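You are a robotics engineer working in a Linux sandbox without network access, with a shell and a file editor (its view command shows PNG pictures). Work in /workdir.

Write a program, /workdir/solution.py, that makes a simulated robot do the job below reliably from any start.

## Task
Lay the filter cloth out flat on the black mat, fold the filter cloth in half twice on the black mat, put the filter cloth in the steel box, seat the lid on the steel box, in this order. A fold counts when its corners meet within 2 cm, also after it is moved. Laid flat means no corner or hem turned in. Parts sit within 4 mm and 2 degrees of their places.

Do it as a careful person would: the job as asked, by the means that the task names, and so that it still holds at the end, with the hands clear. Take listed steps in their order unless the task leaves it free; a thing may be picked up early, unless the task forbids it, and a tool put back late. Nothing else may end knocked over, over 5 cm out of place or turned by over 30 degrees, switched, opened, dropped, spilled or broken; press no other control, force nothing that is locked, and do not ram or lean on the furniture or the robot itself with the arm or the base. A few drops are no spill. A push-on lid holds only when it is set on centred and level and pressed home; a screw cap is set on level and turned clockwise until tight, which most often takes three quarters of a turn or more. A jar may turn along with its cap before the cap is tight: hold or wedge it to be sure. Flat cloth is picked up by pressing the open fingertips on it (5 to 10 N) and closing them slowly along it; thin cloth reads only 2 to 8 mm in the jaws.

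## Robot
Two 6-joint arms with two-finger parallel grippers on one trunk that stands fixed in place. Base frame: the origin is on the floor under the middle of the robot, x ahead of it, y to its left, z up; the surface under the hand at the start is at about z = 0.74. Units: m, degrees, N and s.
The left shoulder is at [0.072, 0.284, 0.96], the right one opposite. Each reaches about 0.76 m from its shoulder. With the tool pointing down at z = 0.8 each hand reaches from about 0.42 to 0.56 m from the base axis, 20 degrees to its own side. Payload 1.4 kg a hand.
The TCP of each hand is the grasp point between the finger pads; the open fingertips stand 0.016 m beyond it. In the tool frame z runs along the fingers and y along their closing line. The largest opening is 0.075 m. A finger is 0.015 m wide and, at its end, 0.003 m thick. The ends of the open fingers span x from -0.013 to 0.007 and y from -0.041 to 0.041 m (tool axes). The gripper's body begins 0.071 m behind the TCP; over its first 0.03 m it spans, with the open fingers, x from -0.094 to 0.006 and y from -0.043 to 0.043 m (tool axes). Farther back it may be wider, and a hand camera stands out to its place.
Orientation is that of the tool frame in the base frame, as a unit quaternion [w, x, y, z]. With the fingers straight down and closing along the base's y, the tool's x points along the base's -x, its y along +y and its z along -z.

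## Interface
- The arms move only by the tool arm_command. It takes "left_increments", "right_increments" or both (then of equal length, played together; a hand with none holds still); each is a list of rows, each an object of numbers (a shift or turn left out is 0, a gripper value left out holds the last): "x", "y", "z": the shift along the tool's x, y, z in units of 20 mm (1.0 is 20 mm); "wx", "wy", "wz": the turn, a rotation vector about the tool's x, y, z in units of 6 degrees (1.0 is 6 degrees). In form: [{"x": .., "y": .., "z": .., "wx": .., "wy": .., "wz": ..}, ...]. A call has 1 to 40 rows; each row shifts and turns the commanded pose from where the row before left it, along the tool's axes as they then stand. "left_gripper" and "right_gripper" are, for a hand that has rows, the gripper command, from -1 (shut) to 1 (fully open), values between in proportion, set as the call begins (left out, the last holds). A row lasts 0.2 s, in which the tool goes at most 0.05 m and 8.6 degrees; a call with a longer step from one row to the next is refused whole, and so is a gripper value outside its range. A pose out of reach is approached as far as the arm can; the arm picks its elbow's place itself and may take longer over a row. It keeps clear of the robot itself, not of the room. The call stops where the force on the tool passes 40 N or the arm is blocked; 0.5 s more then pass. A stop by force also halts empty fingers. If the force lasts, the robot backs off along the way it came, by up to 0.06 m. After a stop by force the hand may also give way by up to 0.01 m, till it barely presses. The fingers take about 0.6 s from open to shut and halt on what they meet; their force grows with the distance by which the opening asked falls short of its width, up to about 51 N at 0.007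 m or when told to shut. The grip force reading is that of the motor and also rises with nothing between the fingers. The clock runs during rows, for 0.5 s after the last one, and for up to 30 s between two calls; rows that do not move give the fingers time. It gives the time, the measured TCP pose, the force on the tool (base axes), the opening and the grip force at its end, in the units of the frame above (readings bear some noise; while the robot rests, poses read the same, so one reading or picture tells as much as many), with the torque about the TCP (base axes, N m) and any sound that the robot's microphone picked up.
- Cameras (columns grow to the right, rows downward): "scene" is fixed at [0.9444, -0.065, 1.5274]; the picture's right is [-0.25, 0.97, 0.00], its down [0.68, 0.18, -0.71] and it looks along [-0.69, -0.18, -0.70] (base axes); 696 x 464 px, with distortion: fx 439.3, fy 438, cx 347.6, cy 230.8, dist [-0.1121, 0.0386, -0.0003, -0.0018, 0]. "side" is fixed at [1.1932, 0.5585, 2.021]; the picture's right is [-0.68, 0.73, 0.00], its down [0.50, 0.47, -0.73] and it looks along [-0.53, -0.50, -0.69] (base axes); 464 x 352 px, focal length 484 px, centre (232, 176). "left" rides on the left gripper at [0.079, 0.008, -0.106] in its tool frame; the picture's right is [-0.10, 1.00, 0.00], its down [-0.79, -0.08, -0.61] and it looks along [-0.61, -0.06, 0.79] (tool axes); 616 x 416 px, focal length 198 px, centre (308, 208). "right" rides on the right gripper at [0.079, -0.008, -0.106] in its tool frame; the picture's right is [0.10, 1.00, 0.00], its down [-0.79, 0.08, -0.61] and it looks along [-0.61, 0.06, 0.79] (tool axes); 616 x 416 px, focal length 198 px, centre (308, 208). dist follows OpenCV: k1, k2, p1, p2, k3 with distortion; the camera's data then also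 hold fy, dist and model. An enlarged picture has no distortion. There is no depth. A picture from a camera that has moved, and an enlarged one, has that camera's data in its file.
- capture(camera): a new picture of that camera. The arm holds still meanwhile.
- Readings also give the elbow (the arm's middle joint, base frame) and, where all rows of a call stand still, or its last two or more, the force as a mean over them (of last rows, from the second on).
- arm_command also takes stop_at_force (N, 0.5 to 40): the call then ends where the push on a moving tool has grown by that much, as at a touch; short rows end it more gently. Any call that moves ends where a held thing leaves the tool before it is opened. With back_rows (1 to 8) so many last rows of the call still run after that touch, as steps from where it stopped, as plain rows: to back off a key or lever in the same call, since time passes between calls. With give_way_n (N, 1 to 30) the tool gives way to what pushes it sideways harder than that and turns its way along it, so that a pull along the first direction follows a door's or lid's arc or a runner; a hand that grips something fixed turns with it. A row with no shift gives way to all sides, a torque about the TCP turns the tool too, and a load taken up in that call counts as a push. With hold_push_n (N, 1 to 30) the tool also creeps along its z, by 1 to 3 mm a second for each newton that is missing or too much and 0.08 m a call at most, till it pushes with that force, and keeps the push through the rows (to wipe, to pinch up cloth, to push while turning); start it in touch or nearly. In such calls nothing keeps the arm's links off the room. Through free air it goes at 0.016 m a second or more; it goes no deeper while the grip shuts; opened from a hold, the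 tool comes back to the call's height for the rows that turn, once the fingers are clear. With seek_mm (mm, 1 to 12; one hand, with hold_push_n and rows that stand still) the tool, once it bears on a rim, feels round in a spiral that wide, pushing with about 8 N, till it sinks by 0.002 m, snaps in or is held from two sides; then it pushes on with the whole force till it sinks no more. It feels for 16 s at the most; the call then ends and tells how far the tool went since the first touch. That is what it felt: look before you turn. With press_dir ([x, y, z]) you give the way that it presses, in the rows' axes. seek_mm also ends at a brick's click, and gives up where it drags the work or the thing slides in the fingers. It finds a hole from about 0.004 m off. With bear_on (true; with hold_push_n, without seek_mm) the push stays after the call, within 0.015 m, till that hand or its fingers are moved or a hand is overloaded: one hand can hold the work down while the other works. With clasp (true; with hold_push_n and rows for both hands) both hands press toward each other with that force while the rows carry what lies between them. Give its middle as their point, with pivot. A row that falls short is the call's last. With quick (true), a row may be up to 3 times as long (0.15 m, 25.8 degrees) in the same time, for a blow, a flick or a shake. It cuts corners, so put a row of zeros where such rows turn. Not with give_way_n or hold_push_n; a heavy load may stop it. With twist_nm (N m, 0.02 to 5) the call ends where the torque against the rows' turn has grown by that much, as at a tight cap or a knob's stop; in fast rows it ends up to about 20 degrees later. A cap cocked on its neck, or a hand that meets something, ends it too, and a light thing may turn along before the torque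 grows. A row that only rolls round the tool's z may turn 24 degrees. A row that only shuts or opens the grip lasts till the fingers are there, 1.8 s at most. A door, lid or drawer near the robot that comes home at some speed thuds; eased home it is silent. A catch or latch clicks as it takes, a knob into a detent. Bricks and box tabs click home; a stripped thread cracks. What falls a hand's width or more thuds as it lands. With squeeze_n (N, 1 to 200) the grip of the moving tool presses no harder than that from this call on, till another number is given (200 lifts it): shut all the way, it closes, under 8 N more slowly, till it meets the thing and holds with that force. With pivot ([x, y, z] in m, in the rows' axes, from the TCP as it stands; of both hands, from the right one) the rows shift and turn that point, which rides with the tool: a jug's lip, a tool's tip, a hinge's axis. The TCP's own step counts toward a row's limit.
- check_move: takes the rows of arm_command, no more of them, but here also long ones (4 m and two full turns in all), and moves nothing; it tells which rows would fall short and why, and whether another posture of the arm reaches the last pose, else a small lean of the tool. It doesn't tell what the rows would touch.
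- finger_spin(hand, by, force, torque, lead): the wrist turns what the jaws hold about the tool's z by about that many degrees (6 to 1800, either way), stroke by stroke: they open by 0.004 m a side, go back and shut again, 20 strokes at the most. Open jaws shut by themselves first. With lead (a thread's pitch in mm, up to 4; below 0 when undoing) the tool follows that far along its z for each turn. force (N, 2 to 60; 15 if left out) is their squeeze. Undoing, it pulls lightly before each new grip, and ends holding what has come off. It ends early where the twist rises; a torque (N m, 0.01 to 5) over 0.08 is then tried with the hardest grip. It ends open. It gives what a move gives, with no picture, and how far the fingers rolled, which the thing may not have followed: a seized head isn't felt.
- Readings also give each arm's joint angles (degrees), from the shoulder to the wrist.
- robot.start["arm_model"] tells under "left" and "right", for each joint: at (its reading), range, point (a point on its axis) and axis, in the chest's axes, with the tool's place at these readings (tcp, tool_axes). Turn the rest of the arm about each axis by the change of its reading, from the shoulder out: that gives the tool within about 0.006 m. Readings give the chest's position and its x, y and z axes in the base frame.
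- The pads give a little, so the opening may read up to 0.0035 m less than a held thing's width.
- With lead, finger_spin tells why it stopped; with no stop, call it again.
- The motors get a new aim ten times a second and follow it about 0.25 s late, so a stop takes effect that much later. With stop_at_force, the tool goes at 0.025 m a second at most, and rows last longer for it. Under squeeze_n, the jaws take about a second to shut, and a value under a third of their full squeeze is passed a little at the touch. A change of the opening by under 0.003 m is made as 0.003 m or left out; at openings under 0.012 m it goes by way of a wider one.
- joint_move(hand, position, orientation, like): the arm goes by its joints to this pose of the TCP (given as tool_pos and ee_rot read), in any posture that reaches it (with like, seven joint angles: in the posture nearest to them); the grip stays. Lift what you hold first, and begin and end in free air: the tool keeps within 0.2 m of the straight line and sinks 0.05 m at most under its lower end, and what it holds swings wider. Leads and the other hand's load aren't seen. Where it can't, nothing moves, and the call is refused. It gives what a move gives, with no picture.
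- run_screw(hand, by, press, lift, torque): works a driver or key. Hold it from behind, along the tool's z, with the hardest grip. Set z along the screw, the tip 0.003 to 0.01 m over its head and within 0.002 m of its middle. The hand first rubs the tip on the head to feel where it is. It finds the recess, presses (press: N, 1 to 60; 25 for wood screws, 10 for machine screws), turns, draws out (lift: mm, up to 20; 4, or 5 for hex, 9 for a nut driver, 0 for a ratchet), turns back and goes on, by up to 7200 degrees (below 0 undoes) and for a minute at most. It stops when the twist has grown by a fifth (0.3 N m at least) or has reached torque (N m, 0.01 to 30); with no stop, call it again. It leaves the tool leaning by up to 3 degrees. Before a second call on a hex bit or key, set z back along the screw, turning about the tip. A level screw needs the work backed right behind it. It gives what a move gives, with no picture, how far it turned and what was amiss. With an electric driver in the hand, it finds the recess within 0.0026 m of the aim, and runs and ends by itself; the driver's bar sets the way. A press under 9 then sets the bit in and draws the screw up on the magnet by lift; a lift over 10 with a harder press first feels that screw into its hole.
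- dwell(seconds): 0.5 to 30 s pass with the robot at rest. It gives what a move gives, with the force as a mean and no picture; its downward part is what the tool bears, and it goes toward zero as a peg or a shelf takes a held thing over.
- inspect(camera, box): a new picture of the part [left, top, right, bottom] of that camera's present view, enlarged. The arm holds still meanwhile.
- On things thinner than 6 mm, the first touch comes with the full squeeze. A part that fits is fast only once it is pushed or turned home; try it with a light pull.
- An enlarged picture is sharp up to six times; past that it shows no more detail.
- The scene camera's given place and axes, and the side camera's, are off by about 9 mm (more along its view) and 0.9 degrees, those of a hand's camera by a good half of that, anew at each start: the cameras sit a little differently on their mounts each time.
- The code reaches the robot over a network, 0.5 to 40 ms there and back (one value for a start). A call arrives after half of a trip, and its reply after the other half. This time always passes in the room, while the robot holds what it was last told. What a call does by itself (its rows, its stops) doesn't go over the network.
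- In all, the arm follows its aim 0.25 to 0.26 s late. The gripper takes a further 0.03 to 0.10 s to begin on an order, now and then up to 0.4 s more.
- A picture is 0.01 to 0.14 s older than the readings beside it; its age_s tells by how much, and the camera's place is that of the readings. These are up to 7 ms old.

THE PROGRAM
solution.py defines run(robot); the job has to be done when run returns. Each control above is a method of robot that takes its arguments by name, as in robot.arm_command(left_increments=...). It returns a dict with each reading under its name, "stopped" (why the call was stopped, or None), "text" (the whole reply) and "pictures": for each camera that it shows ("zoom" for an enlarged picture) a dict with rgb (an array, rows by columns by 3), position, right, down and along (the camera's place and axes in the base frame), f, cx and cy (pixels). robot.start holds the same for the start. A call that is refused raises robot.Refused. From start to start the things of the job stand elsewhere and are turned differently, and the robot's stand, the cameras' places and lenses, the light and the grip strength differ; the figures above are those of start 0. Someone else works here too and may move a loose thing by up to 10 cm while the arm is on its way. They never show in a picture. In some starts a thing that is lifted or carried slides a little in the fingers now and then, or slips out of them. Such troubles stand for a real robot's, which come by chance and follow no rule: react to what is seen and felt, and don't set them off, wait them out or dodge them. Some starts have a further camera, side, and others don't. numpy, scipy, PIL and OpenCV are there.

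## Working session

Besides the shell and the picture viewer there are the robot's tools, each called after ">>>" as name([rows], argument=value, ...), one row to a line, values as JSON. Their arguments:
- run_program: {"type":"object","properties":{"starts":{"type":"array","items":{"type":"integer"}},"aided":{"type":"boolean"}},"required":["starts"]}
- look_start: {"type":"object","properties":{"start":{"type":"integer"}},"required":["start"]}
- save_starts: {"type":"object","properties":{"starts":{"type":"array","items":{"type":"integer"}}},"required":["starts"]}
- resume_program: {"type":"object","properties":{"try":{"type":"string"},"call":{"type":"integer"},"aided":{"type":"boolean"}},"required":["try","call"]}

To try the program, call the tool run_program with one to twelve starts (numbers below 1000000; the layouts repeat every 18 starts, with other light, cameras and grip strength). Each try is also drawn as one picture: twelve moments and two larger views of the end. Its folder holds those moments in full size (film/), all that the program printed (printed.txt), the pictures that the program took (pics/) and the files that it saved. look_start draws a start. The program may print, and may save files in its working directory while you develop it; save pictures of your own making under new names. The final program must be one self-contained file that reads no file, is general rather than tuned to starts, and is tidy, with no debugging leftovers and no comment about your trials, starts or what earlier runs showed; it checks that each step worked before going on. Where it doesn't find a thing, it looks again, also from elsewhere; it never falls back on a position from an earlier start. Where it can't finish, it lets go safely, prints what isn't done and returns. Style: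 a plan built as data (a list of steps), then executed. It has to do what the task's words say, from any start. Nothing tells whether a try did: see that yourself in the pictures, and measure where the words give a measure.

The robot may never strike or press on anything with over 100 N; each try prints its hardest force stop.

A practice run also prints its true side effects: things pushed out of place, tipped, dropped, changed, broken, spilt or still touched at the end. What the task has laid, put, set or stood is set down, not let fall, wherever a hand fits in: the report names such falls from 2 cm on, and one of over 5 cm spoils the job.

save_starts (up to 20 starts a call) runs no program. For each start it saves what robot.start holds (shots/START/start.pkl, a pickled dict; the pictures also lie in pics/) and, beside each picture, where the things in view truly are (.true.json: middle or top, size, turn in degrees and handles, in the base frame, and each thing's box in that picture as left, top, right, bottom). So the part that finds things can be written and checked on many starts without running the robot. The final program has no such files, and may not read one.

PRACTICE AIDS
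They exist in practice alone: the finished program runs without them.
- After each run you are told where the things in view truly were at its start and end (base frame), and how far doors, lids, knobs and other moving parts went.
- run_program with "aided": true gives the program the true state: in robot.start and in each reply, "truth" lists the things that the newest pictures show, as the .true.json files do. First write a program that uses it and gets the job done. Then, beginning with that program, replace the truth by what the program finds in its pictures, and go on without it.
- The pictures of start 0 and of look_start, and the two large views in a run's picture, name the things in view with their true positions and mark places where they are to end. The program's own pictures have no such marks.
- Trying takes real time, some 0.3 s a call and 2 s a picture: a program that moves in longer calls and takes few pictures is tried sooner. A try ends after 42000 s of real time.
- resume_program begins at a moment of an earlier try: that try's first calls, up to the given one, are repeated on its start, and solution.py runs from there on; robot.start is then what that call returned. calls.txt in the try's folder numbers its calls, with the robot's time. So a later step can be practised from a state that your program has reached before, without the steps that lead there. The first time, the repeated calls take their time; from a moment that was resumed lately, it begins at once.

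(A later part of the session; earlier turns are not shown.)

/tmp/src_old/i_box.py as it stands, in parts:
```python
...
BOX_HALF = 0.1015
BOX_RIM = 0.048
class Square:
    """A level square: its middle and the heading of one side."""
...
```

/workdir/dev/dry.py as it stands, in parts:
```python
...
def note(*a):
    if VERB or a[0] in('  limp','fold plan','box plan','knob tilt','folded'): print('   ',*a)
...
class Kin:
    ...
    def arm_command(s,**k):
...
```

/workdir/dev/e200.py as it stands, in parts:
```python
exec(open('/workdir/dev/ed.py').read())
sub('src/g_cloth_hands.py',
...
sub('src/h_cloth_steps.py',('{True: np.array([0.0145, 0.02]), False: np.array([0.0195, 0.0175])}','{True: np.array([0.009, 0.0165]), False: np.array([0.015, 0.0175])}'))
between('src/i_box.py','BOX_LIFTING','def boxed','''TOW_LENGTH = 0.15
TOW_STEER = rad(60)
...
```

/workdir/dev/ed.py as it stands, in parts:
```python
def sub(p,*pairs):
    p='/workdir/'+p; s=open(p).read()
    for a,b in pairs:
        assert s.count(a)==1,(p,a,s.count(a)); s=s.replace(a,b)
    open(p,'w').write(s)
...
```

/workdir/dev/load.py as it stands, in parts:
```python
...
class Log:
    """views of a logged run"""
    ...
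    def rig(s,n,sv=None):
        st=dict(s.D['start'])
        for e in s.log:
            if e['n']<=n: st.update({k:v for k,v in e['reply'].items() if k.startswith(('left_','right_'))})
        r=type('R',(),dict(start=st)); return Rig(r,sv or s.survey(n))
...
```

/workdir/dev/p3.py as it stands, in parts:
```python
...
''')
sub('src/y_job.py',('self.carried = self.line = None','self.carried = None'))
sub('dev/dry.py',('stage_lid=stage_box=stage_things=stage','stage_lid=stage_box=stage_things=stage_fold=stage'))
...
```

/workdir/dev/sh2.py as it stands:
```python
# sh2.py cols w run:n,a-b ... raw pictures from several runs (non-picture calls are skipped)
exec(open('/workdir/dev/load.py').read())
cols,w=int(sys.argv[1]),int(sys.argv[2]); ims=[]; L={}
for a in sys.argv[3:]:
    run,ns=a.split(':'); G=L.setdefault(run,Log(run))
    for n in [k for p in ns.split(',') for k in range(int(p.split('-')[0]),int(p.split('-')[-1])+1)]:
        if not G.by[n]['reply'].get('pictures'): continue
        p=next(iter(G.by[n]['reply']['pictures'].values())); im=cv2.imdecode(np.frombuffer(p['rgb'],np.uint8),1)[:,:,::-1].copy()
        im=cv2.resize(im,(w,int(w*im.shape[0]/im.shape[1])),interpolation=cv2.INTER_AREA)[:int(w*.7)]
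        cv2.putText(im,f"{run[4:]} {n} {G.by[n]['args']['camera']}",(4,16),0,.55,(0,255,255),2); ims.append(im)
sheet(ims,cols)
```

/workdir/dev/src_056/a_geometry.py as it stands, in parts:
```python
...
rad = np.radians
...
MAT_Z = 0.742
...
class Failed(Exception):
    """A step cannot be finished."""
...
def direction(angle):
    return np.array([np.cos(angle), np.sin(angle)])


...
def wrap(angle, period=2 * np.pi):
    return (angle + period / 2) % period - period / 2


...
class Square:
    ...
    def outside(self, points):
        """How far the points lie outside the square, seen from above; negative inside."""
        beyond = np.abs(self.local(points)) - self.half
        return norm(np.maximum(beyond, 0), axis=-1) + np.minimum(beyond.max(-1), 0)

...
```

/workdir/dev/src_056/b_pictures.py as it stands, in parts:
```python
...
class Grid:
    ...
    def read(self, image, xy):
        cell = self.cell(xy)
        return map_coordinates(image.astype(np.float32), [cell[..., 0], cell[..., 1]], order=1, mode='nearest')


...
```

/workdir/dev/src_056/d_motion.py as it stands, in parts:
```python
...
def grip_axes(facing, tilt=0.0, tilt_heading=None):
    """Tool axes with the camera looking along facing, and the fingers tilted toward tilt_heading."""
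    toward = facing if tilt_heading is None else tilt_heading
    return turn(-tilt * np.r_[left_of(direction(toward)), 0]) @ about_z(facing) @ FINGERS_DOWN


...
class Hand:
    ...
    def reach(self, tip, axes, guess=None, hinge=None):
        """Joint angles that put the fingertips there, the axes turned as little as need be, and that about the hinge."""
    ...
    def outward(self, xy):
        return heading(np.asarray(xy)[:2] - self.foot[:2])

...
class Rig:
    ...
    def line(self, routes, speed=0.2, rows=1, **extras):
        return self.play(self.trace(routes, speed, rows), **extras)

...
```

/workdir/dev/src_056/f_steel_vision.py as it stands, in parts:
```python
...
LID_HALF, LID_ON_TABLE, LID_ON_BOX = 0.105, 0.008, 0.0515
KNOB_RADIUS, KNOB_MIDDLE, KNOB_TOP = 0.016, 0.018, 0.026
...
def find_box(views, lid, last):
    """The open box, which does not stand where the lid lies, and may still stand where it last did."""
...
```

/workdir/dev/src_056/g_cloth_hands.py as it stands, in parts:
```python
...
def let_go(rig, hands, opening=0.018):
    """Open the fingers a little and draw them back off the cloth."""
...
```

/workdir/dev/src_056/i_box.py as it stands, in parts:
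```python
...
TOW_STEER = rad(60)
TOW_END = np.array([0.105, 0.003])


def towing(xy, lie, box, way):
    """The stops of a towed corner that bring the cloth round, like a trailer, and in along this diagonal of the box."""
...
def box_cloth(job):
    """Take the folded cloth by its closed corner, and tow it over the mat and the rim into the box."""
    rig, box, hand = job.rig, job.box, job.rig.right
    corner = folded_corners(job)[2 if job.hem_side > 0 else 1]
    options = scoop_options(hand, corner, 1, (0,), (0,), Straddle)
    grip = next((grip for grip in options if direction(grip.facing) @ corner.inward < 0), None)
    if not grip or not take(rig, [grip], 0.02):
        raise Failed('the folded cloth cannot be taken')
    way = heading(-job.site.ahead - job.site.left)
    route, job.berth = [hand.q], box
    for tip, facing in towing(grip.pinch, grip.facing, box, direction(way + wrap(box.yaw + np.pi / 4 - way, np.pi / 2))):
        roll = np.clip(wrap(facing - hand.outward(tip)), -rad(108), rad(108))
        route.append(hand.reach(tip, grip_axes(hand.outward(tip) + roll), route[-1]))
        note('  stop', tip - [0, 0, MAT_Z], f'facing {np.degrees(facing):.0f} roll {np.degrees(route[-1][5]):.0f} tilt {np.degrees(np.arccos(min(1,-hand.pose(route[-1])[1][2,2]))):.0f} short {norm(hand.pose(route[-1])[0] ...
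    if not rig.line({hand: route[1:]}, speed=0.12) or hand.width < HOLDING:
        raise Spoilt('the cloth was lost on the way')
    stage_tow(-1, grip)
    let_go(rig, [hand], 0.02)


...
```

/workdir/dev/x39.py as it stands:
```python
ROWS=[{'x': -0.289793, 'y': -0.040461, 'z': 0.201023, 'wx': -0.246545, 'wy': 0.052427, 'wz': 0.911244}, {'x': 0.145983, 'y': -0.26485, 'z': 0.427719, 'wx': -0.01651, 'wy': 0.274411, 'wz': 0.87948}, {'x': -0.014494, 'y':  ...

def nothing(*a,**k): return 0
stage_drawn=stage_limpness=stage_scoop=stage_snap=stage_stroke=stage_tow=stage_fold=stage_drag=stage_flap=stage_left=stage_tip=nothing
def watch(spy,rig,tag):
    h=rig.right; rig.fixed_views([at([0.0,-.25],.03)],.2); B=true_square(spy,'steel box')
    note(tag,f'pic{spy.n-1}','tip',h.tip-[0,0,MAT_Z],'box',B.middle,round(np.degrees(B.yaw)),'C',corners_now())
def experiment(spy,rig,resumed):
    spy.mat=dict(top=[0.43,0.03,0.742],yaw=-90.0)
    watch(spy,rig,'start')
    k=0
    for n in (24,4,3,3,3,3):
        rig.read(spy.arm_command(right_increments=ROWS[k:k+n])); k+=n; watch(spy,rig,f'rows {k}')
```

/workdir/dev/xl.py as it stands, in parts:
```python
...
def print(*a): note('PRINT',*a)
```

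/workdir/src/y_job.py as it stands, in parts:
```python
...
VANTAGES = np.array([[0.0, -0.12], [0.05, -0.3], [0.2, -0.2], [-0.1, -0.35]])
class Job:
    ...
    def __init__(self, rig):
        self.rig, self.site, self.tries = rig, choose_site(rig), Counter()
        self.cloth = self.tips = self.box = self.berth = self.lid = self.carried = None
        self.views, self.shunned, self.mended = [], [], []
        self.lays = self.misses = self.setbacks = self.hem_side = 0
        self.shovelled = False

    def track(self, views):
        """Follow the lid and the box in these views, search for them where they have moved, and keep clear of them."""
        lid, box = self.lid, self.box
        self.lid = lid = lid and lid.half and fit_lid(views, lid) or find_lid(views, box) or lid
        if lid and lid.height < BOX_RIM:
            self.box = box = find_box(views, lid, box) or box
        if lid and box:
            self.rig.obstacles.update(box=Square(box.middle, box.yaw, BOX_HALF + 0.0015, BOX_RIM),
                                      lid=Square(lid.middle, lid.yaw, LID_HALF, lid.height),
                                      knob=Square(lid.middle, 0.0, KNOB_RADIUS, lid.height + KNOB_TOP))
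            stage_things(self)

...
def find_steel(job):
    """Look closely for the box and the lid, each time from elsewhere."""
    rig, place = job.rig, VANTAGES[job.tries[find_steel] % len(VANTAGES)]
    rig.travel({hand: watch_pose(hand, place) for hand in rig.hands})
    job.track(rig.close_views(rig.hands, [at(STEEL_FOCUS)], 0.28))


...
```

>>> resume_program(try="056_start244", call=197, aided=true)

```text
start 244: the program ran to its end; ended at 285 s after 20 calls; force stops 0; side effects: filter cloth is still touched; picture: runs/057_start244/film.png
truly, at the start (base frame, m): filter cloth middle [0.313, 0.327, 0.757], its own corners [[0.341, 0.419, 0.743], [0.387, 0.277, 0.741], [0.375, 0.209, 0.743], [0.198, 0.303, 0.741]], 27% lying open; black mat top [0.43, 0.03, 0.742], turned -90.0 degrees; cloth box top [0.33, -0.287, 0.744], turned -90.0 degrees; steel lid middle [0.639, -0.255, 0.758], turned 104.0 degrees; steel box middle [0.33, -0.287, 0.765], turned -90.0 degrees
truly, at the end (base frame, m): filter cloth middle [0.376, -0.22, 0.789], its own corners [[0.438, -0.161, 0.75], [0.44, -0.164, 0.745], [0.434, -0.15, 0.755], [0.445, -0.158, 0.744]], 21% lying open; black mat top [0.43, 0.03, 0.742], turned -90.0 degrees; cloth box top [0.33, -0.287, 0.744], turned -90.0 degrees; steel lid middle [0.639, -0.255, 0.758], turned 104.0 degrees; steel box middle [0.33, -0.287, 0.765], turned -90.0 degrees
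```

```bash
cd /workdir && cat runs/057_start244/notes.txt | cut -c1-250 && python3 dev/sh2.py 4 480 057_start244:202,206,210,214,203,207,211,215 2>&1 | tail -3; cat runs/057_start244/calls.txt | tail -22
```

```text
[199 0s] start pic198 tip [-21, 86, 5] box [-100, -317] 0 C [[-152, -56, 5], [-152, -55, 3], [-162, -55, 10], [-159, -63, 2]]
[202 279s] rows 24 pic201 tip [108, -183, 55] box [-100, -317] 0 C [[45, 3, 4], [42, 4, 3], [57, 11, 9], [50, 16, 1]]
[205 280s] rows 28 pic204 tip [58, -227, 56] box [-100, -317] 0 C [[65, -44, 4], [62, -42, 3], [78, -41, 9], [75, -34, 1]]
[208 282s] rows 31 pic207 tip [14, -254, 66] box [-100, -317] 0 C [[49, -76, 3], [46, -73, 2], [60, -74, 9], [59, -67, 1]]
[211 283s] rows 34 pic210 tip [-25, -280, 66] box [-100, -317] 0 C [[44, -115, 3], [44, -111, 2], [56, -115, 9], [57, -108, 1]]
[214 284s] rows 37 pic213 tip [-65, -307, 54] box [-100, -317] 0 C [[38, -156, 3], [39, -152, 2], [43, -152, 8], [49, -147, 1]]
[217 285s] rows 40 pic216 tip [-104, -334, 44] box [-100, -317] 0 C [[8, -191, 8], [10, -194, 3], [4, -180, 13], [15, -188, 2]]
196 272.1 s arm_command
197 273.3 s arm_command
198 273.4 s inspect
199 273.4 s inspect
200 278.9 s arm_command
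201 279.0 s inspect
202 279.0 s inspect
203 280.3 s arm_command
204 280.3 s inspect
205 280.4 s inspect
206 281.5 s arm_command
207 281.5 s inspect
208 281.5 s inspect
209 282.7 s arm_command
210 282.7 s inspect
211 282.7 s inspect
212 283.8 s arm_command
213 283.8 s inspect
214 283.9 s inspect
215 285.0 s arm_command
216 285.0 s inspect
217 285.0 s inspect
```

```bash
cd /workdir && python3 - <<'EOF'
import pickle
D=pickle.load(open('runs/056_start244/log.pkl','rb')); by={e['n']:e for e in D['log']}
s=open('dev/x39.py').read()
head=f"ROWS={by[198]['args']['right_increments']!r}\nROWS2={by[199]['args']['right_increments']!r}\n"+s[s.index('\ndef nothing'):s.index('def experiment')]
open('dev/x39h.py','w').write(head)
open('dev/x39.py','w').write(head+'''
def experiment(spy,rig,resumed):
    spy.mat=dict(top=[0.43,0.03,0.742],yaw=-90.0)
    rig.read(spy.arm_command(right_increments=ROWS)); watch(spy,rig,'first')
    rig.read(spy.arm_command(right_increments=ROWS2)); watch(spy,rig,'second')
''')
print(by[198]['args'].keys())
EOF
python3 dev/build.py dev/x39.py 056_start244 197
```

```text
dict_keys(['right_increments'])
```

>>> resume_program(try="056_start244", call=197, aided=true)

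```text
start 244: the program ran to its end; ended at 284 s after 6 calls; force stops 1, the hardest at 40 N; side effects: cloth box is still touched; filter cloth is still touched; picture: runs/058_start244/film.png
truly, at the start (base frame, m): filter cloth middle [0.313, 0.327, 0.757], its own corners [[0.341, 0.419, 0.743], [0.387, 0.277, 0.741], [0.375, 0.209, 0.743], [0.198, 0.303, 0.741]], 27% lying open; black mat top [0.43, 0.03, 0.742], turned -90.0 degrees; cloth box top [0.33, -0.287, 0.744], turned -90.0 degrees; steel lid middle [0.639, -0.255, 0.758], turned 104.0 degrees; steel box middle [0.33, -0.287, 0.765], turned -90.0 degrees
truly, at the end (base frame, m): filter cloth middle [0.367, -0.275, 0.752], its own corners [[0.427, -0.195, 0.745], [0.43, -0.192, 0.745], [0.437, -0.198, 0.752], [0.441, -0.191, 0.744]], 22% lying open; black mat top [0.43, 0.03, 0.742], turned -90.0 degrees; cloth box top [0.195, -0.344, 0.744], turned -95.0 degrees; steel lid middle [0.639, -0.255, 0.758], turned 104.0 degrees; steel box middle [0.195, -0.344, 0.765], turned -95.0 degrees
```

```bash
cd /workdir && cat runs/058_start244/notes.txt | cut -c1-250; ls runs/058_start244/film
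```

```text
[200 282s] first pic199 tip [-90, -328, 47] box [-204, -363] 7 C [[8, -169, 5], [10, -165, 4], [18, -171, 11], [21, -164, 2]]
[201 284s] !! stopped in row 9 (right hand): the force on the tool passed its limit at 40 N (the readings are from after the stop); the commande
[203 284s] second pic202 tip [-117, -390, 24] box [-235, -374] -5 C [[-3, -225, 3], [0, -222, 3], [7, -228, 10], [11, -221, 2]]
00_272s.png
01_272s.png
02_272s.png
03_272s.png
04_272s.png
05_272s.png
06_284s.png
07_284s.png
08_284s.png
09_284s.png
10_284s.png
11_284s.png
```

```bash
cd /workdir && python3 dev/sh2.py 3 620 057_start244:204,207,210,205,208,211 058_start244:199,200,202 2>&1 | tail -3
```

```text
(no output)
```

View /workdir/dev/t.png

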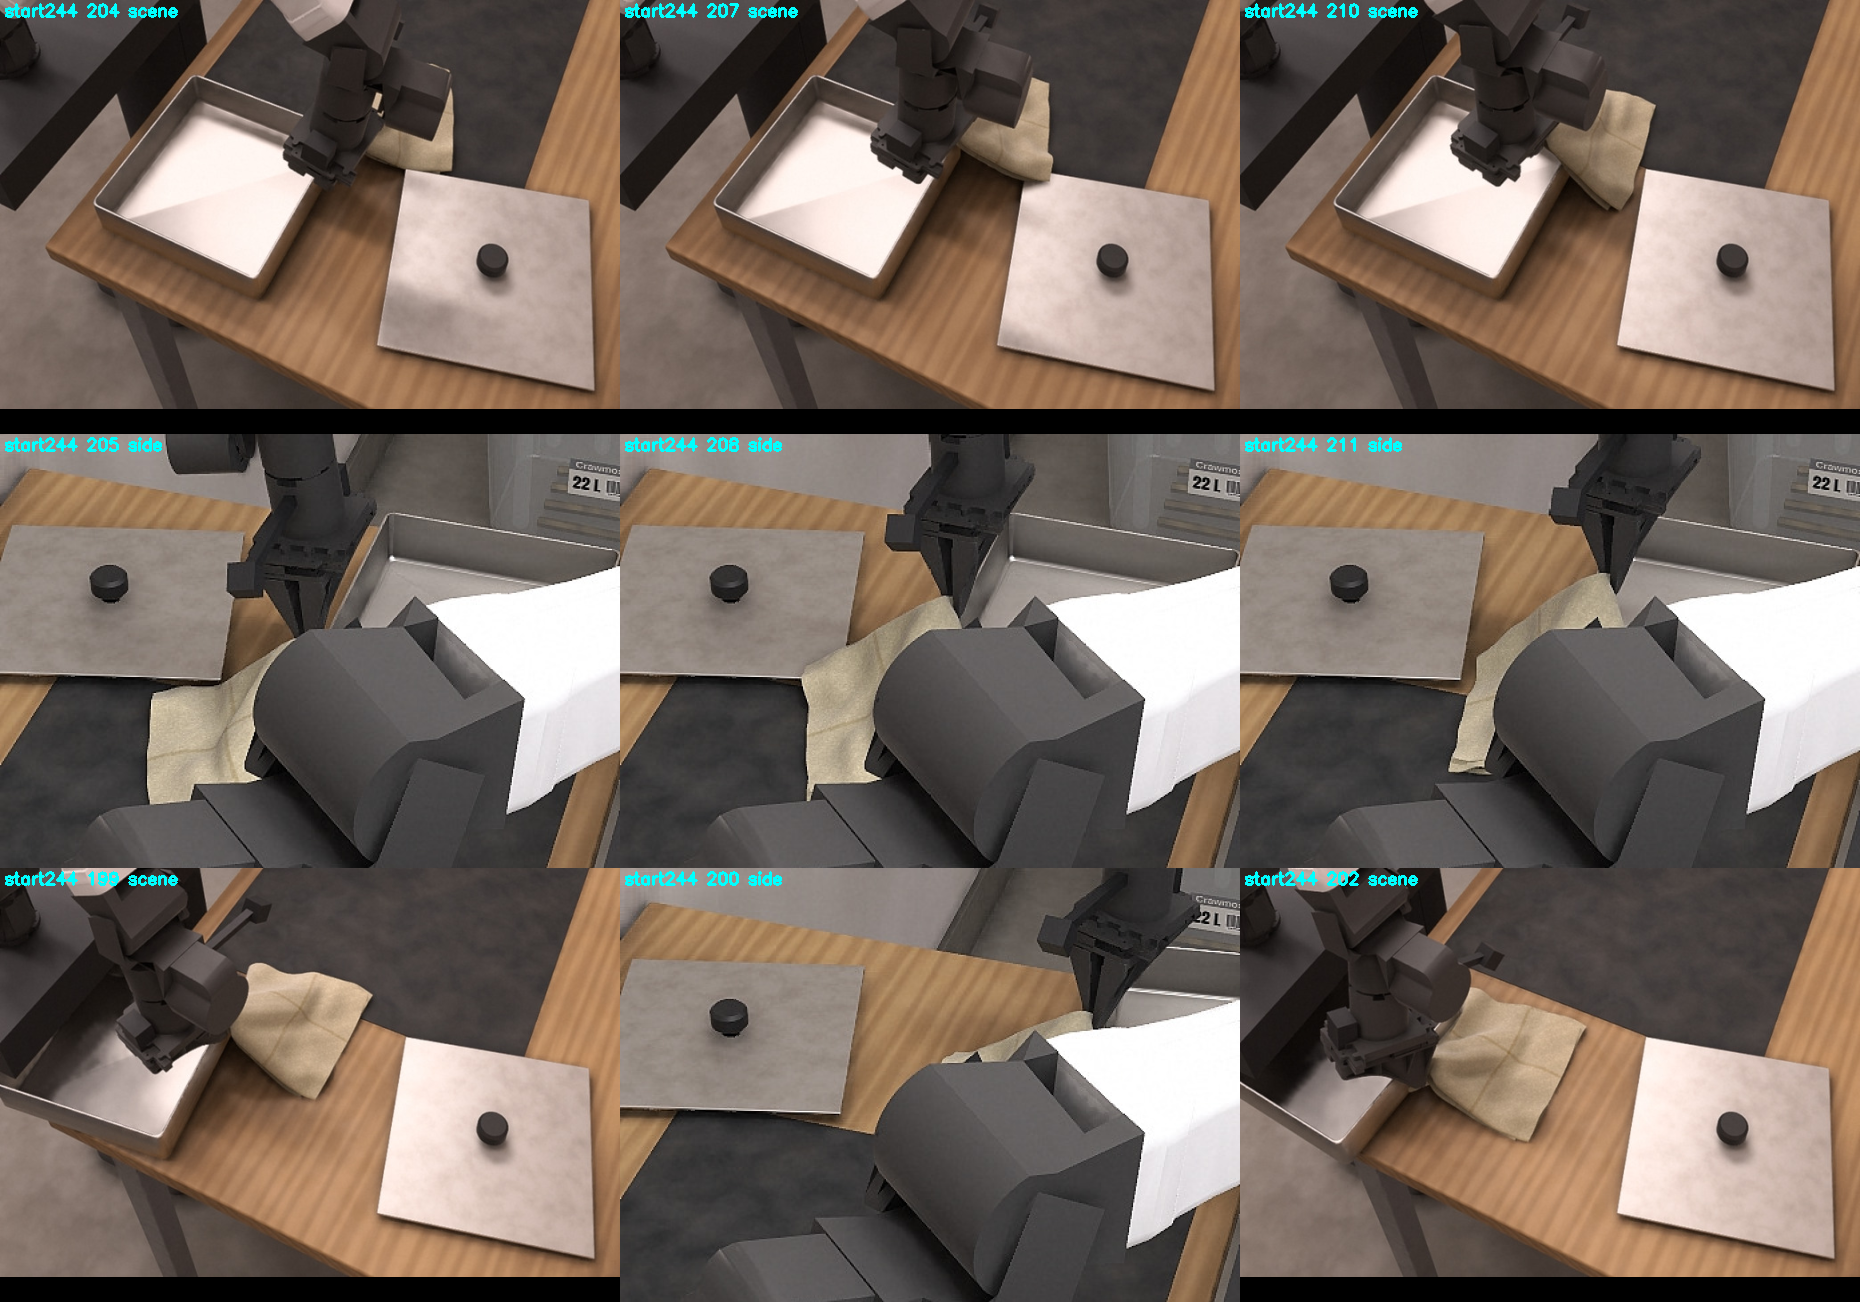

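```bash
cd /workdir; for d in dev/src_0*; do echo $d $(grep -h "height = np.interp(along" $d/i_box.py); done; cat src/h_cloth_steps.py | sed -n 255,520p
```

```text
dev/src_026
dev/src_029
dev/src_030
dev/src_032
dev/src_033
dev/src_034
dev/src_035
dev/src_036
dev/src_037
dev/src_038
dev/src_039
dev/src_040
dev/src_041
dev/src_048
dev/src_053 height = np.interp(along, [-0.1, 0, TOW_END], [0.075, 0.05, 0.012]) - np.interp(box.outside(xy), [0.05, 0.13], [0, 0.04])
dev/src_054 height = np.interp(along, [-0.2, -0.1, 0], [0.075, 0.05, 0.012]) - np.interp(box.outside(xy), [0.05, 0.13], [0, 0.04])
dev/src_055 height = np.interp(along, [-0.2, -0.1, 0], [0.075, 0.05, 0.012]) - np.interp(box.outside(xy), [0.05, 0.13], [0, 0.04])
dev/src_055b height = np.interp(along, [-0.2, -0.1, 0], [0.075, 0.05, 0.012]) - np.interp(box.outside(xy), [0.05, 0.13], [0, 0.04])
dev/src_056 height = np.interp(along, [-0.2, -0.1, 0], [0.075, 0.05, 0.012]) - np.interp(box.outside(xy), [0.05, 0.13], [0, 0.04])
    scoops = best_pair(job, job.cloth.quad(job.site.ahead)[1:3], np.inf)[1] or choose_hem(job)
    if not scoops or not lay_by(job, scoops):
        raise Failed('the cloth cannot be turned over')


def flatten_tips(job):
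    """Straighten a near tip; one that is far or tucked under is got at by turning the cloth over."""
    for corner in turned_tips(job):
        near = (corner.xy - job.cloth.middle) @ job.site.ahead < 0
        if near and mends(job, corner) < MOST_MENDS:
            return straighten_tip(job, corner)
    return turn_over(job)


# ---------------------------------------------------------------- folding

End = namedtuple('End', 'xy inward')
HANG_HEIGHT = 0.178
SAGGING = np.array([1, 1.06])
TRAILING = ((0.255, 0.164, -5, 45), (0.23, 0.148, -5, 42), (0.175, 0.135, -5, 40), (0.12, 0.113, -5, 40),
            (0.072, 0.08, -5, 45), (0.025, 0.03, 0, 48), (0, 0.012, 0, 50))


def line_ends(job, along):
    """The two ends of the printed line that halves the cloth and runs about that way, the one behind first."""
    along, middle = job.cloth.squared(along), cv2.minAreaRect(np.float32(job.cloth.points))[0]
    half = np.ptp(job.cloth.points @ along) / 2
    places = [printed_line(job.views, middle - half * way, way, (0.02, 0.06), LAYER, 0.025) for way in (along, -along)]
    if any(xy is None for xy in places):
        raise Failed('the line to fold on does not show')
    along = unit(places[1] - places[0])
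    return [End(job.cloth.crossing(xy, along), way) for xy, way in zip(places, (along, -along))]


def line_pinch(hand, end, ahead, *tilts):
    """A pinch of this end of the line, the fingers pointing ahead by the first of these tilts that will do; or None."""
    options = (pinch for tilt in tilts for pinch in scoop_options(hand, end, 1, (tilt,), (0,), LinePinch))
    return next((pinch for pinch in options if direction(pinch.facing) @ ahead > 0), None)


def lead_line(rig, grips, way, stops, speed):
    """Lead the pinches through stops that give each its place, its height and how far it points against the way."""
    routes = {grip.hand: [grip.hand.q] for grip in grips}
    for stop in stops:
        for grip, (xy, height, trailing) in zip(grips, stop):
            axes = tipped(way, rad(trailing)) @ about_z(wrap(heading(way) - heading(grip.inward), np.pi)) @ grip.axes
            routes[grip.hand].append(grip.hand.reach(at(xy, height), axes, routes[grip.hand][-1], np.r_[left_of(way), 0]))
    went = rig.line({hand: route[1:] for hand, route in routes.items()}, speed)
    if not went and len(stops) > 1 or min(hand.width for hand in routes) < HOLDING:
        raise Failed('the cloth was lost on the way')


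def folding_place(job):
    """Where the middle of the cloth is to lie once folded: ahead between the arms, and clear of the box."""
    site, between = job.site, (job.rig.left.foot + job.rig.right.foot)[:2] / 2
    clear = np.clip(0.333 - (between - job.box.middle) @ site.left, 0, 0.05)
    return site.xy(-0.003, (between - site.middle) @ site.left + clear)


def line_grips(job):
    """The side that the cloth is best laid down toward, and the near and the far pinch for that."""
    rig, ahead, place = job.rig, job.site.ahead, folding_place(job)
    near_end, far_end = line_ends(job, ahead)
    plans = []
    for hand in rig.hands:
        grips = [line_pinch(rig.other(hand), near_end, ahead, 6, -4), line_pinch(hand, far_end, ahead, 36)]
        cost = norm(far_end.xy - hand.foot[:2]) + 2 * norm(place - hand.foot[:2]) - 10 * limp_side(job, side_of(hand))
        plans += [(cost, side_of(hand), grips)] if all(grips) else []
    if not plans:
        raise Failed('the line is out of reach')
    return min(plans, key=lambda plan: plan[0])[1:]


def limp_side(job, side):
    """Whether the near corner on this side lies on the limp diagonal, whose tips are the easier to get under."""
    return side * sum(twill(view, job.cloth, job.site.ahead) for view in job.views if view.camera not in HANDS) <= 0


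def lies_ready(job):
    """Whether the cloth lies flat, its line in reach, and so that the first fold can bring a limp corner lowest."""
    with suppress(Failed):
        return lies_flat(job) and (limp_side(job, line_grips(job)[0]) or job.tries[turn_over] >= 2)
    return False


def draw_even(rig, hand, place):
    """Draw the top layer toward the fold here, as it comes to lie too far out where the fingers stood upright."""
    for stroke in scoop_options(hand, place, 2, (0,), (0,), Stroke)[:1]:
        rig.travel({hand: stroke.pose(0.04)})
        stage_stroke(stroke)
        touch_down(rig, [stroke])
        stroke.draw(rig, 0.007)


def fold_once(job):
    """Lift the cloth by its middle line, so that both halves hang from it, and lay them down on one side."""
    rig, ahead, (side, (near, far)) = job.rig, job.site.ahead, line_grips(job)
    grips, way, job.hem_side, job.setbacks = [near, far], side * job.site.left, -side, 0
    note('  limp', limp_side(job, 1), stage_limpness(job) > 0, 'hem', job.hem_side, 'plans', 1)
    if not take(rig, [far], 0.015):
        raise Failed('the line cannot be taken')
    lead_line(rig, [far], way, [[(far.pinch, 0.02, 40)]], 0.1)
    if not take(rig, [near], 0.015):
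        raise Failed('the line cannot be taken')
    start = np.array([near.pinch, far.pinch])
    end = folding_place(job) + CLOTH_SIDE / 4 * way
    halves = np.outer([-0.5, 0.5], ahead)
    top = end - TRAILING[0][0] * way + norm(start[1] - start[0]) * halves
    lead_line(rig, grips, way, [zip(start + share * (top - start), rise * HANG_HEIGHT * SAGGING, (-12, 42))
                                for share, rise in ((0.05, 0.4), (0.25, 0.8), (0.5, 1), (0.9, 1))], 0.16)
    lead_line(rig, grips, way, [zip(top + 0.02 * halves, TRAILING[0][1] * SAGGING, TRAILING[0][2:])], 0.05)
    span = (far.hand.tip - near.hand.tip)[:2] @ ahead + 0.004
    note('  span', np.array([norm(start[1] - start[0]), span]))
    stage('hanging', grips, 0.17)
    lead_line(rig, grips, way, [zip(end - back * way + span * halves, height * SAGGING, trailing)
                                for back, height, *trailing in TRAILING[1:]], 0.12)
    stage('laid', grips, 0.17)
    spot = near.hand.tip[:2] + 0.02 * ahead - 0.045 * way
    let_go(rig, rig.hands)
    draw_even(rig, near.hand, End(spot, way))


FOLD_INSETS = {True: np.array([0.013, 0.0135]), False: np.array([0.019, 0.0235])}
FOLD_GAUGES = {True: (0.04, 0.0063), False: (0.115, 0.0073)}
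TOWING_ALLOWANCE = {1: 0.0045, -1: 0.0065}
FLAP_LINE_INSET = 0.0615
FOLD_ARC = ((0.045, 0.075), (0.12, 0.21), (0.3, 0.35), (0.5, 0.39), (0.68, 0.33), (0.83, 0.2), (0.95, 0.06), (1, 0))


def fold_route(scoop, other, end, arc=FOLD_ARC):
    """Joint angles that carry a scooped corner over to this place, and how badly the arm manages that."""
    hand, hem = scoop.hand, scoop.hem(other.xy - scoop.xy)
    along = direction(hem)
    start = scoop.pinch - 0.004 * scoop.inward
    route, strain = [scoop.q], 0.0
    for share, rise in arc:
        tip = at(start + share * (end - start), 0.015 + rise * norm(end - start))
        over = np.pi - 2 * np.arctan2(rise, share)
        relief = turn([0, scoop.tilt * (0.35 * np.sin(over) + 0.3 * over / np.pi), 0])
        axes = scoop.carrying(hem, 0, over, np.pi / 2 - over * 135 / 180) @ relief
        route.append(hand.reach(tip, axes, route[-1], np.r_[along, 0]))
        place, actual = hand.pose(route[-1])
        strain = max(strain, norm(place - tip) / 0.002 + norm((axes.T - actual.T) @ np.r_[along, 0]) / 0.3)
    return route[1:], strain + norm(turn_vector(axes.T @ actual)) / rad(30)


def plan_fold(rig, corners, goals):
    """The cost and the scoops, by the left hand and the right, that best carry the corners onto the goals."""
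    choices = []
    for hand, corner, other, goal in zip(rig.hands, corners, corners[::-1], goals):
        choices.append([])
        for scoop in scoop_options(hand, corner, 2, (0, 24), (0,)) or scoop_options(hand, corner, 2):
            route, strain = fold_route(scoop, other, goal, FOLD_ARC[1::2])
            stops = np.array([scoop.pose(HOVER), scoop.q] + route)
            between = interp1d(range(len(stops)), stops, axis=0)(np.linspace(0, len(stops) - 1, 2 * len(stops) - 1))
            choices[-1].append((scoop.cost + strain, scoop, [hand.balls(q) for q in between]))
    plans = [(a + b + max(0.03 - min(map(gap_between, left_balls, right_balls)), 0) / 0.005, [s, t])
             for a, s, left_balls in choices[0] for b, t, right_balls in choices[1]]
    return min(plans, key=lambda plan: plan[0], default=(np.inf, None))


def folded_corners(job):
    """The corners of the folded cloth, near-left, far-left, far-right and near-right, with the ways into them."""
    ahead = job.cloth.squared(job.site.ahead)
    return [End(corner.xy, -unit(a * ahead + b * left_of(ahead)))
            for corner, (a, b) in zip(job.cloth.quad(ahead), QUADRANTS)]


def fold_excess(job, folded, corner, ahead, hand):
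    """How much too far ahead the fold lies on this hand's side, given that towing lets the flap slip back; or None."""
    inset, short = FOLD_GAUGES[side_of(hand) == job.hem_side]
    short += TOWING_ALLOWANCE[job.hem_side]
    near = corner - inset * job.hem_side * left_of(ahead)
    middle = (job.cloth.crossing(near, ahead) + job.cloth.crossing(near + CLOTH_SIDE * ahead, ahead)) / 2
    excess = (folded.crossing(middle, ahead) - middle) @ ahead + short if len(folded.points) else np.inf
    return excess if -0.016 < excess < 0.027 else None


def draw_flap_home(job, corner, ahead):
    """Draw the flap, laid a little short, on until the fold halves the cloth and the printed lines are in line."""
    rig, outward = job.rig, job.hem_side * left_of(ahead)
    for first in (True, False):
        views = rig.fixed_views([at(corner + 0.08 * (ahead - outward))], 0.15)
        excess = [fold_excess(job, cloth_outline(views), corner, ahead, hand) for hand in rig.hands]
        pulls = np.clip([0.01 * first if part is None else 1.6 * part for part in excess], 0, 0.025)
        line = printed_line(views, corner + 0.04 * ahead - 0.066 * outward, ahead, (0, 0.08), 0.008, 0.016)
        off = 0.0 if line is None or not first else (line - corner) @ outward + FLAP_LINE_INSET
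        aside = -np.clip(off, -0.008, 0.008) * (abs(off) > 0.004)
        stage_flap(job, corner, ahead, excess, line, pulls, aside)
        if pulls.max() < 0.003 and not aside:
            break
        poses = [hand.pose(hand.goal) for hand in rig.hands]
        rig.line({hand: [hand.reach(tip + np.r_[aside * outward - pull * ahead, 0], axes, hand.goal)]
                  for hand, (tip, axes), pull in zip(rig.hands, poses, pulls)}, speed=0.03)
        rig.settle(rig.hands)


def fold_again(job):
    """Scoop up the two far corners and carry them over onto the near ones."""
    rig, ahead = job.rig, job.cloth.squared(job.site.ahead)
    near_left, far_left, far_right, near_right = folded_corners(job)
    goals = [corner.xy + FOLD_INSETS[side == job.hem_side] @ [ahead, -side * left_of(ahead)]
             for corner, side in ((near_left, 1), (near_right, -1))]
    cost, scoops = plan_fold(rig, (far_left, far_right), goals)
    note('fold plan', float(cost), *goals)
    if not scoops:
        raise Failed('the corners are out of reach')
    loose = scoops[job.hem_side < 0]
    loose.thinnest = DOUBLED
    if not take(rig, scoops, 0.02):
        raise Failed('the corners cannot be taken')
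    routes = {s.hand: fold_route(s, t, goal)[0] for s, t, goal in zip(scoops, scoops[::-1], goals)}
    lifted = rig.line({hand: route[:2] for hand, route in routes.items()}, speed=0.12)
    if not lifted or left_behind(rig, loose, 0.13):
        lay_back(rig, scoops)
        raise Spoilt('a layer was left behind')
    if not rig.line({hand: route[2:] for hand, route in routes.items()}, speed=0.12):
        raise Spoilt('a corner was lost on the way')
    rig.settle(rig.hands)
    draw_flap_home(job, (near_left if job.hem_side > 0 else near_right).xy, ahead)
    stage_flap(job, (near_left if job.hem_side > 0 else near_right).xy, ahead)
    let_go(rig, rig.hands)


def has_shape(outline, short, long):
    """Whether the outline fills a rectangle with these sides; a flap that is off makes it wider or leaves it gaps."""
    if not len(outline.points):
        return False
    sides = sorted(cv2.minAreaRect(np.float32(outline.points))[1])
    note('shape', np.array(sides), 'fill', outline.area / (short * long))
    return sides[0] < short + 0.012 and sides[1] < 1.04 * long + 0.009 and outline.area > 0.84 * short * long


def on_mat(outline):
    return (np.abs(outline.middle) < MAT_HALF).all()


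def folded_once(job):
    return job.setbacks < 3 and has_shape(job.cloth, CLOTH_SIDE / 2, CLOTH_SIDE) and on_mat(job.cloth)


def folded_twice(job):
    return job.setbacks < 3 and has_shape(job.cloth, CLOTH_SIDE / 2, CLOTH_SIDE / 2) and on_mat(job.cloth)
```

```bash
cd /workdir && python3 - <<'EOF'
exec(open('dev/ed.py').read())
sub('src/i_box.py',
("TOW_END = np.array([0.105, 0.003])\n","TOW_END = np.array([0.105, 0.003])\nTOW_LOW, TOW_HIGH = 0.035, 0.097\n"),
("""        height = np.interp(along, [-0.2, -0.1, 0], [0.075, 0.05, 0.012]) - np.interp(box.outside(xy), [0.05, 0.13], [0, 0.04])
""","""        height = min(np.interp(box.outside(xy), [0.05, 0.14], [TOW_HIGH, TOW_LOW]),
                     np.interp(along, [-0.19, -0.1, 0], [TOW_HIGH, 0.05, 0.012]))
"""))
open('dev/x39.py','w').write(open('dev/x39h.py').read()+'''
def experiment(spy,rig,resumed):
    spy.mat=dict(top=[0.43,0.03,0.742],yaw=-90.0); hand=rig.right
    box=Square((-.1,-.318),0.,BOX_HALF,BOX_RIM)
    rig.obstacles.update(box=Square(box.middle,0.,BOX_HALF+.0015,BOX_RIM),lid=Square((.209,-.285),rad(14),LID_HALF,.008),knob=Square((.209,-.285),0.,KNOB_RADIUS,.008+KNOB_TOP))
    route=[hand.q]
    for tip,facing in towing(np.array([-.017,.091]),rad(45),box,direction(rad(-135))):
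        roll = np.clip(wrap(facing - hand.outward(tip)), -rad(108), rad(108))
        route.append(hand.reach(tip, grip_axes(hand.outward(tip) + roll), route[-1])); note('  stop',tip-[0,0,MAT_Z])
    rig.line({hand: route[1:]}, speed=0.12); watch(spy,rig,'towed')
    let_go(rig,[hand],.02); watch(spy,rig,'let go')
''')
EOF
python3 dev/build.py dev/x39.py 056_start244 197
```

```text
(no output)
```

>>> resume_program(try="056_start244", call=197, aided=true)

```text
start 244: the program ran to its end; ended at 289 s after 9 calls; force stops 0; side effects: none; picture: runs/059_start244/film.png
truly, at the start (base frame, m): filter cloth middle [0.313, 0.327, 0.757], its own corners [[0.341, 0.419, 0.743], [0.387, 0.277, 0.741], [0.375, 0.209, 0.743], [0.198, 0.303, 0.741]], 27% lying open; black mat top [0.43, 0.03, 0.742], turned -90.0 degrees; cloth box top [0.33, -0.287, 0.744], turned -90.0 degrees; steel lid middle [0.639, -0.255, 0.758], turned 104.0 degrees; steel box middle [0.33, -0.287, 0.765], turned -90.0 degrees
truly, at the end (base frame, m): filter cloth middle [0.299, -0.27, 0.751], its own corners [[0.361, -0.189, 0.755], [0.362, -0.189, 0.753], [0.361, -0.19, 0.765], [0.373, -0.189, 0.763]], 24% lying open; black mat top [0.43, 0.03, 0.742], turned -90.0 degrees; cloth box top [0.33, -0.287, 0.744], turned -90.0 degrees; steel lid middle [0.639, -0.255, 0.758], turned 104.0 degrees; steel box middle [0.33, -0.287, 0.765], turned -90.0 degrees
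```

```bash
cd /workdir && cat runs/059_start244/notes.txt | cut -c1-250
```

```text
[197 0s]   stop [29, 72, 35]
[197 0s]   stop [68, 41, 35]
[197 0s]   stop [96, 0, 35]
[197 0s]   stop [118, -45, 35]
[197 0s]   stop [132, -93, 35]
[197 0s]   stop [128, -143, 35]
[197 0s]   stop [106, -187, 57]
[197 0s]   stop [72, -224, 83]
[197 0s]   stop [30, -251, 97]
[197 0s]   stop [-13, -277, 97]
[197 0s]   stop [-54, -304, 77]
[197 0s]   stop [-95, -333, 51]
[197 0s]   stop [-135, -364, 32]
[197 0s]   stop [-173, -396, 13]
[201 285s] towed pic200 tip [-184, -378, 32] box [-100, -317] 0 C [[-69, -219, 15], [-68, -219, 13], [-69, -220, 25], [-57, -219, 22]]
[203 287s] anchor right True
[206 289s] let go pic205 tip [-181, -368, 99] box [-100, -317] 0 C [[-69, -219, 13], [-68, -219, 11], [-69, -220, 23], [-57, -219, 21]]
```

```bash
cd /workdir && python3 - <<'EOF'
exec(open('/workdir/dev/load.py').read())
for run in ('059_start244','058_start244'):
  L=Log(run)
  for e in L.log:
    if e['name'] not in('arm_command','joint_move'): continue
    r=e['reply']; h=L.rig(e['n']).right
    print(e['n'],e['name'],len(e['args'].get('right_increments') or []),f"t{r['time_s']:.1f}",'tip',((h.tip-[0,0,MAT_Z])*1e3).round(),'F',r['right_wrist_force'],'q',np.degrees(h.q).round(1),'aim before',np.degrees(e['aims'][1]).round(1),[l[:250] for l in r['text'].split('\n') if not l.startswith(('left_', 'right_', 'chest', 'time_s', 'truth', 'stops so far'))])
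EOF
python3 dev/sh2.py 2 700 059_start244:200,201,205,206
```

```text
198 arm_command 40 t282.7 tip [-112. -324.   74.] F [4.4, 0.7, -1.4] q [ -10.     9.3  131.8   43.2    4.7 -100.8] aim before [48.  71.8 49.8 46.8 -1.9 -2.9] ["right joints allow a turn about the tool's z of: [10.0, -230.0]"]
199 arm_command 9 t285.1 tip [-184. -378.   32.] F [-0.1, -1.4, 2.0] q [  -8.6    7.2  144.9   38.5  -16.4 -111.9] aim before [-10.   14.9 130.4  38.7   1.7 -99.3] ["right joints allow a turn about the tool's z of: [0.0, -250.0]"]
202 arm_command 2 t286.2 tip [-185. -379.   31.] F [0.4, -2.4, 1.8] q [  -8.6    7.3  144.9   38.5  -16.7 -112.2] aim before [  -8.4   16.   143.1   35.8  -22.  -111.9] ["right joints allow a turn about the tool's z of: [0.0, -250.0]"]
203 joint_move 0 t286.9 tip [-184. -379.   31.] F [-0.4, -0.5, 0.3] q [  -8.6    7.3  144.9   38.3  -16.7 -112.2] aim before [  -8.4   16.   143.1   35.8  -22.  -111.9] []
204 arm_command 6 t288.9 tip [-181. -368.   99.] F [-0.8, -0.8, -3.8] q [  -7.2   -3.7  136.5   57.7  -14.8 -110.9] aim before [  -8.6    7.3  144.9   38.5  -16.7 -112.2] ["right joints allow a turn about the tool's z of: [0.0, -240.0]"]
198 arm_command 40 t281.9 tip [ -90. -328.   47.] F [4.8, 1.9, -2.1] q [  -9.3   16.3  130.4   36.     3.4 -100.3] aim before [48.  71.8 49.8 46.8 -1.9 -2.9] ["right joints allow a turn about the tool's z of: [10.0, -230.0]"]
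201 arm_command 9 t284.4 tip [-117. -390.   24.] F [0.0, -0.4, -1.0] q [  -8.3   13.8  139.9   27.2  -17.4 -110.8] aim before [48.  71.8 49.8 46.8 -1.9 -2.9] ["right joints allow a turn about the tool's z of: [0.0, -240.0]", 'stopped in row 9 (right hand): the force on the tool passed its limit at 40 N (the readings are from after the stop); the commanded pose is now the measured one']
```

View /workdir/dev/t.png

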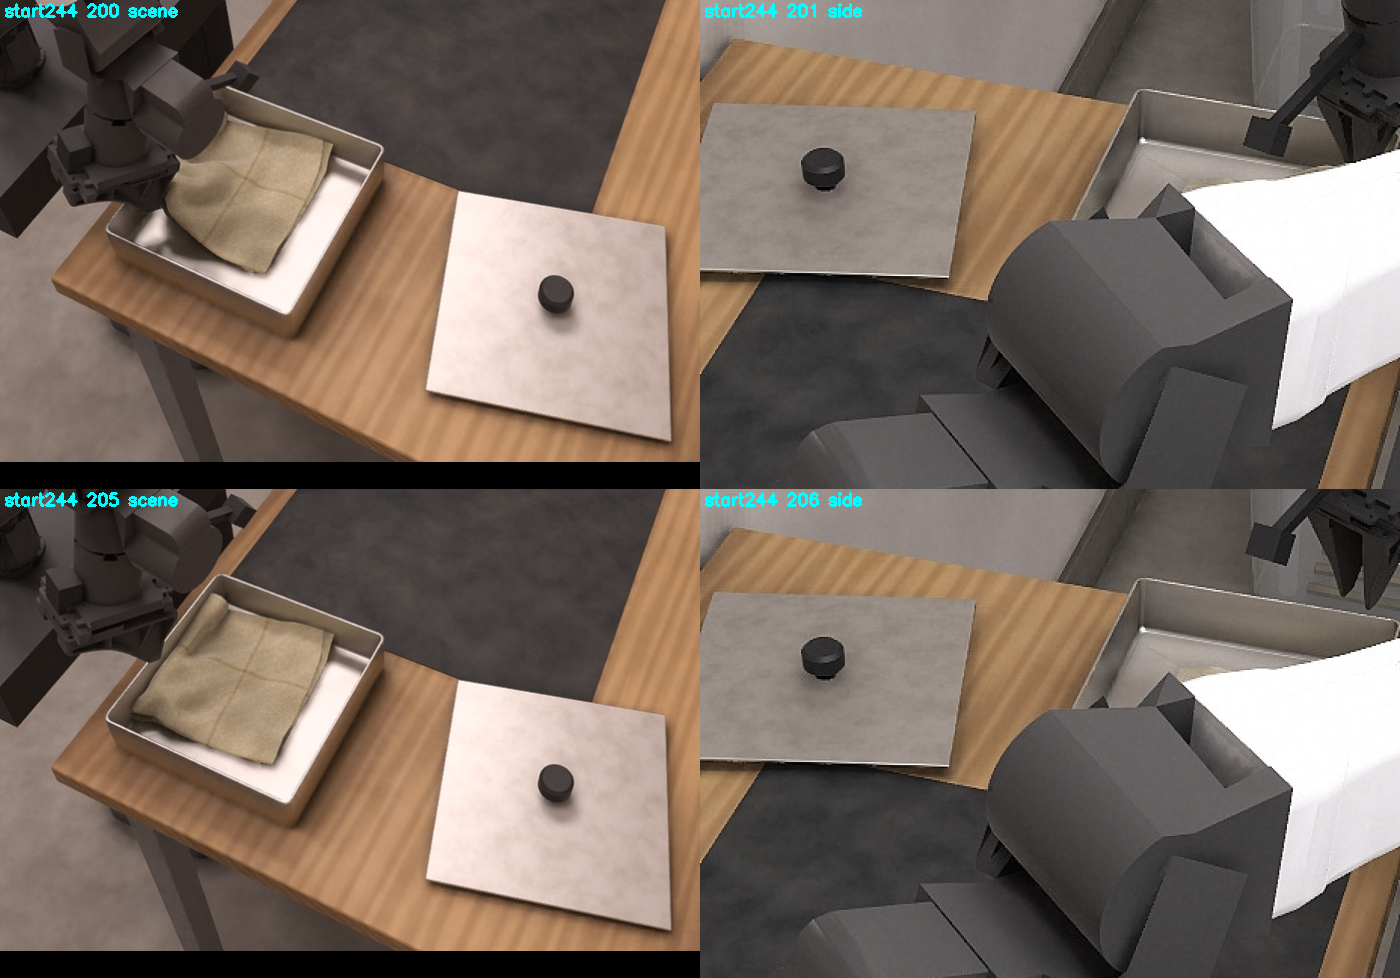

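```bash
cd /workdir && python3 - <<'EOF'
exec(open('dev/ed.py').read())
sub('src/i_box.py',("0.035, 0.097","0.035, 0.105"),
("""    rig, box, hand = job.rig, job.box, job.rig.right
    corner = folded""","""    if not job.box_in_sight:
        find_steel(job)
    if not job.box_in_sight:
        raise Failed('the box is not to be seen')
    rig, box, hand = job.rig, job.box, job.rig.right
    corner = folded"""))
sub('src/y_job.py',
("        self.shovelled = False\n","        self.shovelled = self.box_in_sight = False\n        self.vantages = cycle(VANTAGES)\n"),
("""            self.box = box = find_box(views, lid, box) or box
""","""            seen = find_box(views, lid, box)
            self.box = box = seen or box
            self.box_in_sight = seen is not None
"""),
("VANTAGES[job.tries[find_steel] % len(VANTAGES)]","next(job.vantages)"))
import pickle
D=pickle.load(open('runs/056_start244/log.pkl','rb')); by={e['n']:e for e in D['log']}
s=open('dev/x39.py').read().replace("; hand=rig.right\n",f"; hand=rig.right; hand.aim=np.array({by[198]['aims'][1].tolist()})\n")
open('dev/x39.py','w').write(s)
EOF
head -30 src/a_geometry.py; grep -n "import" src/*.py
```

```text
"""Spread a filter cloth on the mat, fold it twice, box it and seat the lid.

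Lengths are in metres and angles in radians. Places are held in the mat frame:
the origin is on the floor under the mat's middle, x points to the wall, y to the left.
"""
import re
from collections import Counter, namedtuple
from contextlib import suppress
from functools import cached_property
from itertools import permutations

import cv2
import numpy as np
from scipy.interpolate import interp1d
from scipy.ndimage import gaussian_filter1d, map_coordinates, minimum_filter1d
from scipy.optimize import least_squares
from scipy.spatial.transform import Rotation

rad = np.radians
norm = np.linalg.norm

MAT_Z = 0.742
MAT_HALF = np.array([0.215, 0.200])
TABLE_SIDES = np.array([0.364, 0.455, 0.245, 0.465])
SIDE_NORMALS = np.array([[1., 0, 0], [0, 1, 0], [-1, 0, 0], [0, -1, 0]])
UP = np.array([0., 0, 1])


class Failed(Exception):
    """A step cannot be finished."""
src/a_geometry.py:6:import re
src/a_geometry.py:7:from collections import Counter, namedtuple
src/a_geometry.py:8:from contextlib import suppress
src/a_geometry.py:9:from functools import cached_property
src/a_geometry.py:10:from itertools import permutations
src/a_geometry.py:12:import cv2
src/a_geometry.py:13:import numpy as np
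src/a_geometry.py:14:from scipy.interpolate import interp1d
src/a_geometry.py:15:from scipy.ndimage import gaussian_filter1d, map_coordinates, minimum_filter1d
src/a_geometry.py:16:from scipy.optimize import least_squares
src/a_geometry.py:17:from scipy.spatial.transform import Rotation
```

```bash
cd /workdir && sed -i 's/^from itertools import permutations/from itertools import cycle, permutations/' src/a_geometry.py && python3 dev/build.py dev/x39.py 056_start244 197
```

```text
(no output)
```

>>> resume_program(try="056_start244", call=197, aided=true)

```text
start 244: the program ran to its end; ended at 288 s after 8 calls; force stops 0; side effects: none; picture: runs/060_start244/film.png
truly, at the start (base frame, m): filter cloth middle [0.313, 0.327, 0.757], its own corners [[0.341, 0.419, 0.743], [0.387, 0.277, 0.741], [0.375, 0.209, 0.743], [0.198, 0.303, 0.741]], 27% lying open; black mat top [0.43, 0.03, 0.742], turned -90.0 degrees; cloth box top [0.33, -0.287, 0.744], turned -90.0 degrees; steel lid middle [0.639, -0.255, 0.758], turned 104.0 degrees; steel box middle [0.33, -0.287, 0.765], turned -90.0 degrees
truly, at the end (base frame, m): filter cloth middle [0.309, -0.28, 0.749], its own corners [[0.374, -0.199, 0.749], [0.373, -0.197, 0.747], [0.375, -0.198, 0.758], [0.386, -0.195, 0.75]], 25% lying open; black mat top [0.43, 0.03, 0.742], turned -90.0 degrees; cloth box top [0.327, -0.288, 0.744], turned -90.0 degrees; steel lid middle [0.639, -0.255, 0.758], turned 104.0 degrees; steel box middle [0.327, -0.288, 0.765], turned -90.0 degrees
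```

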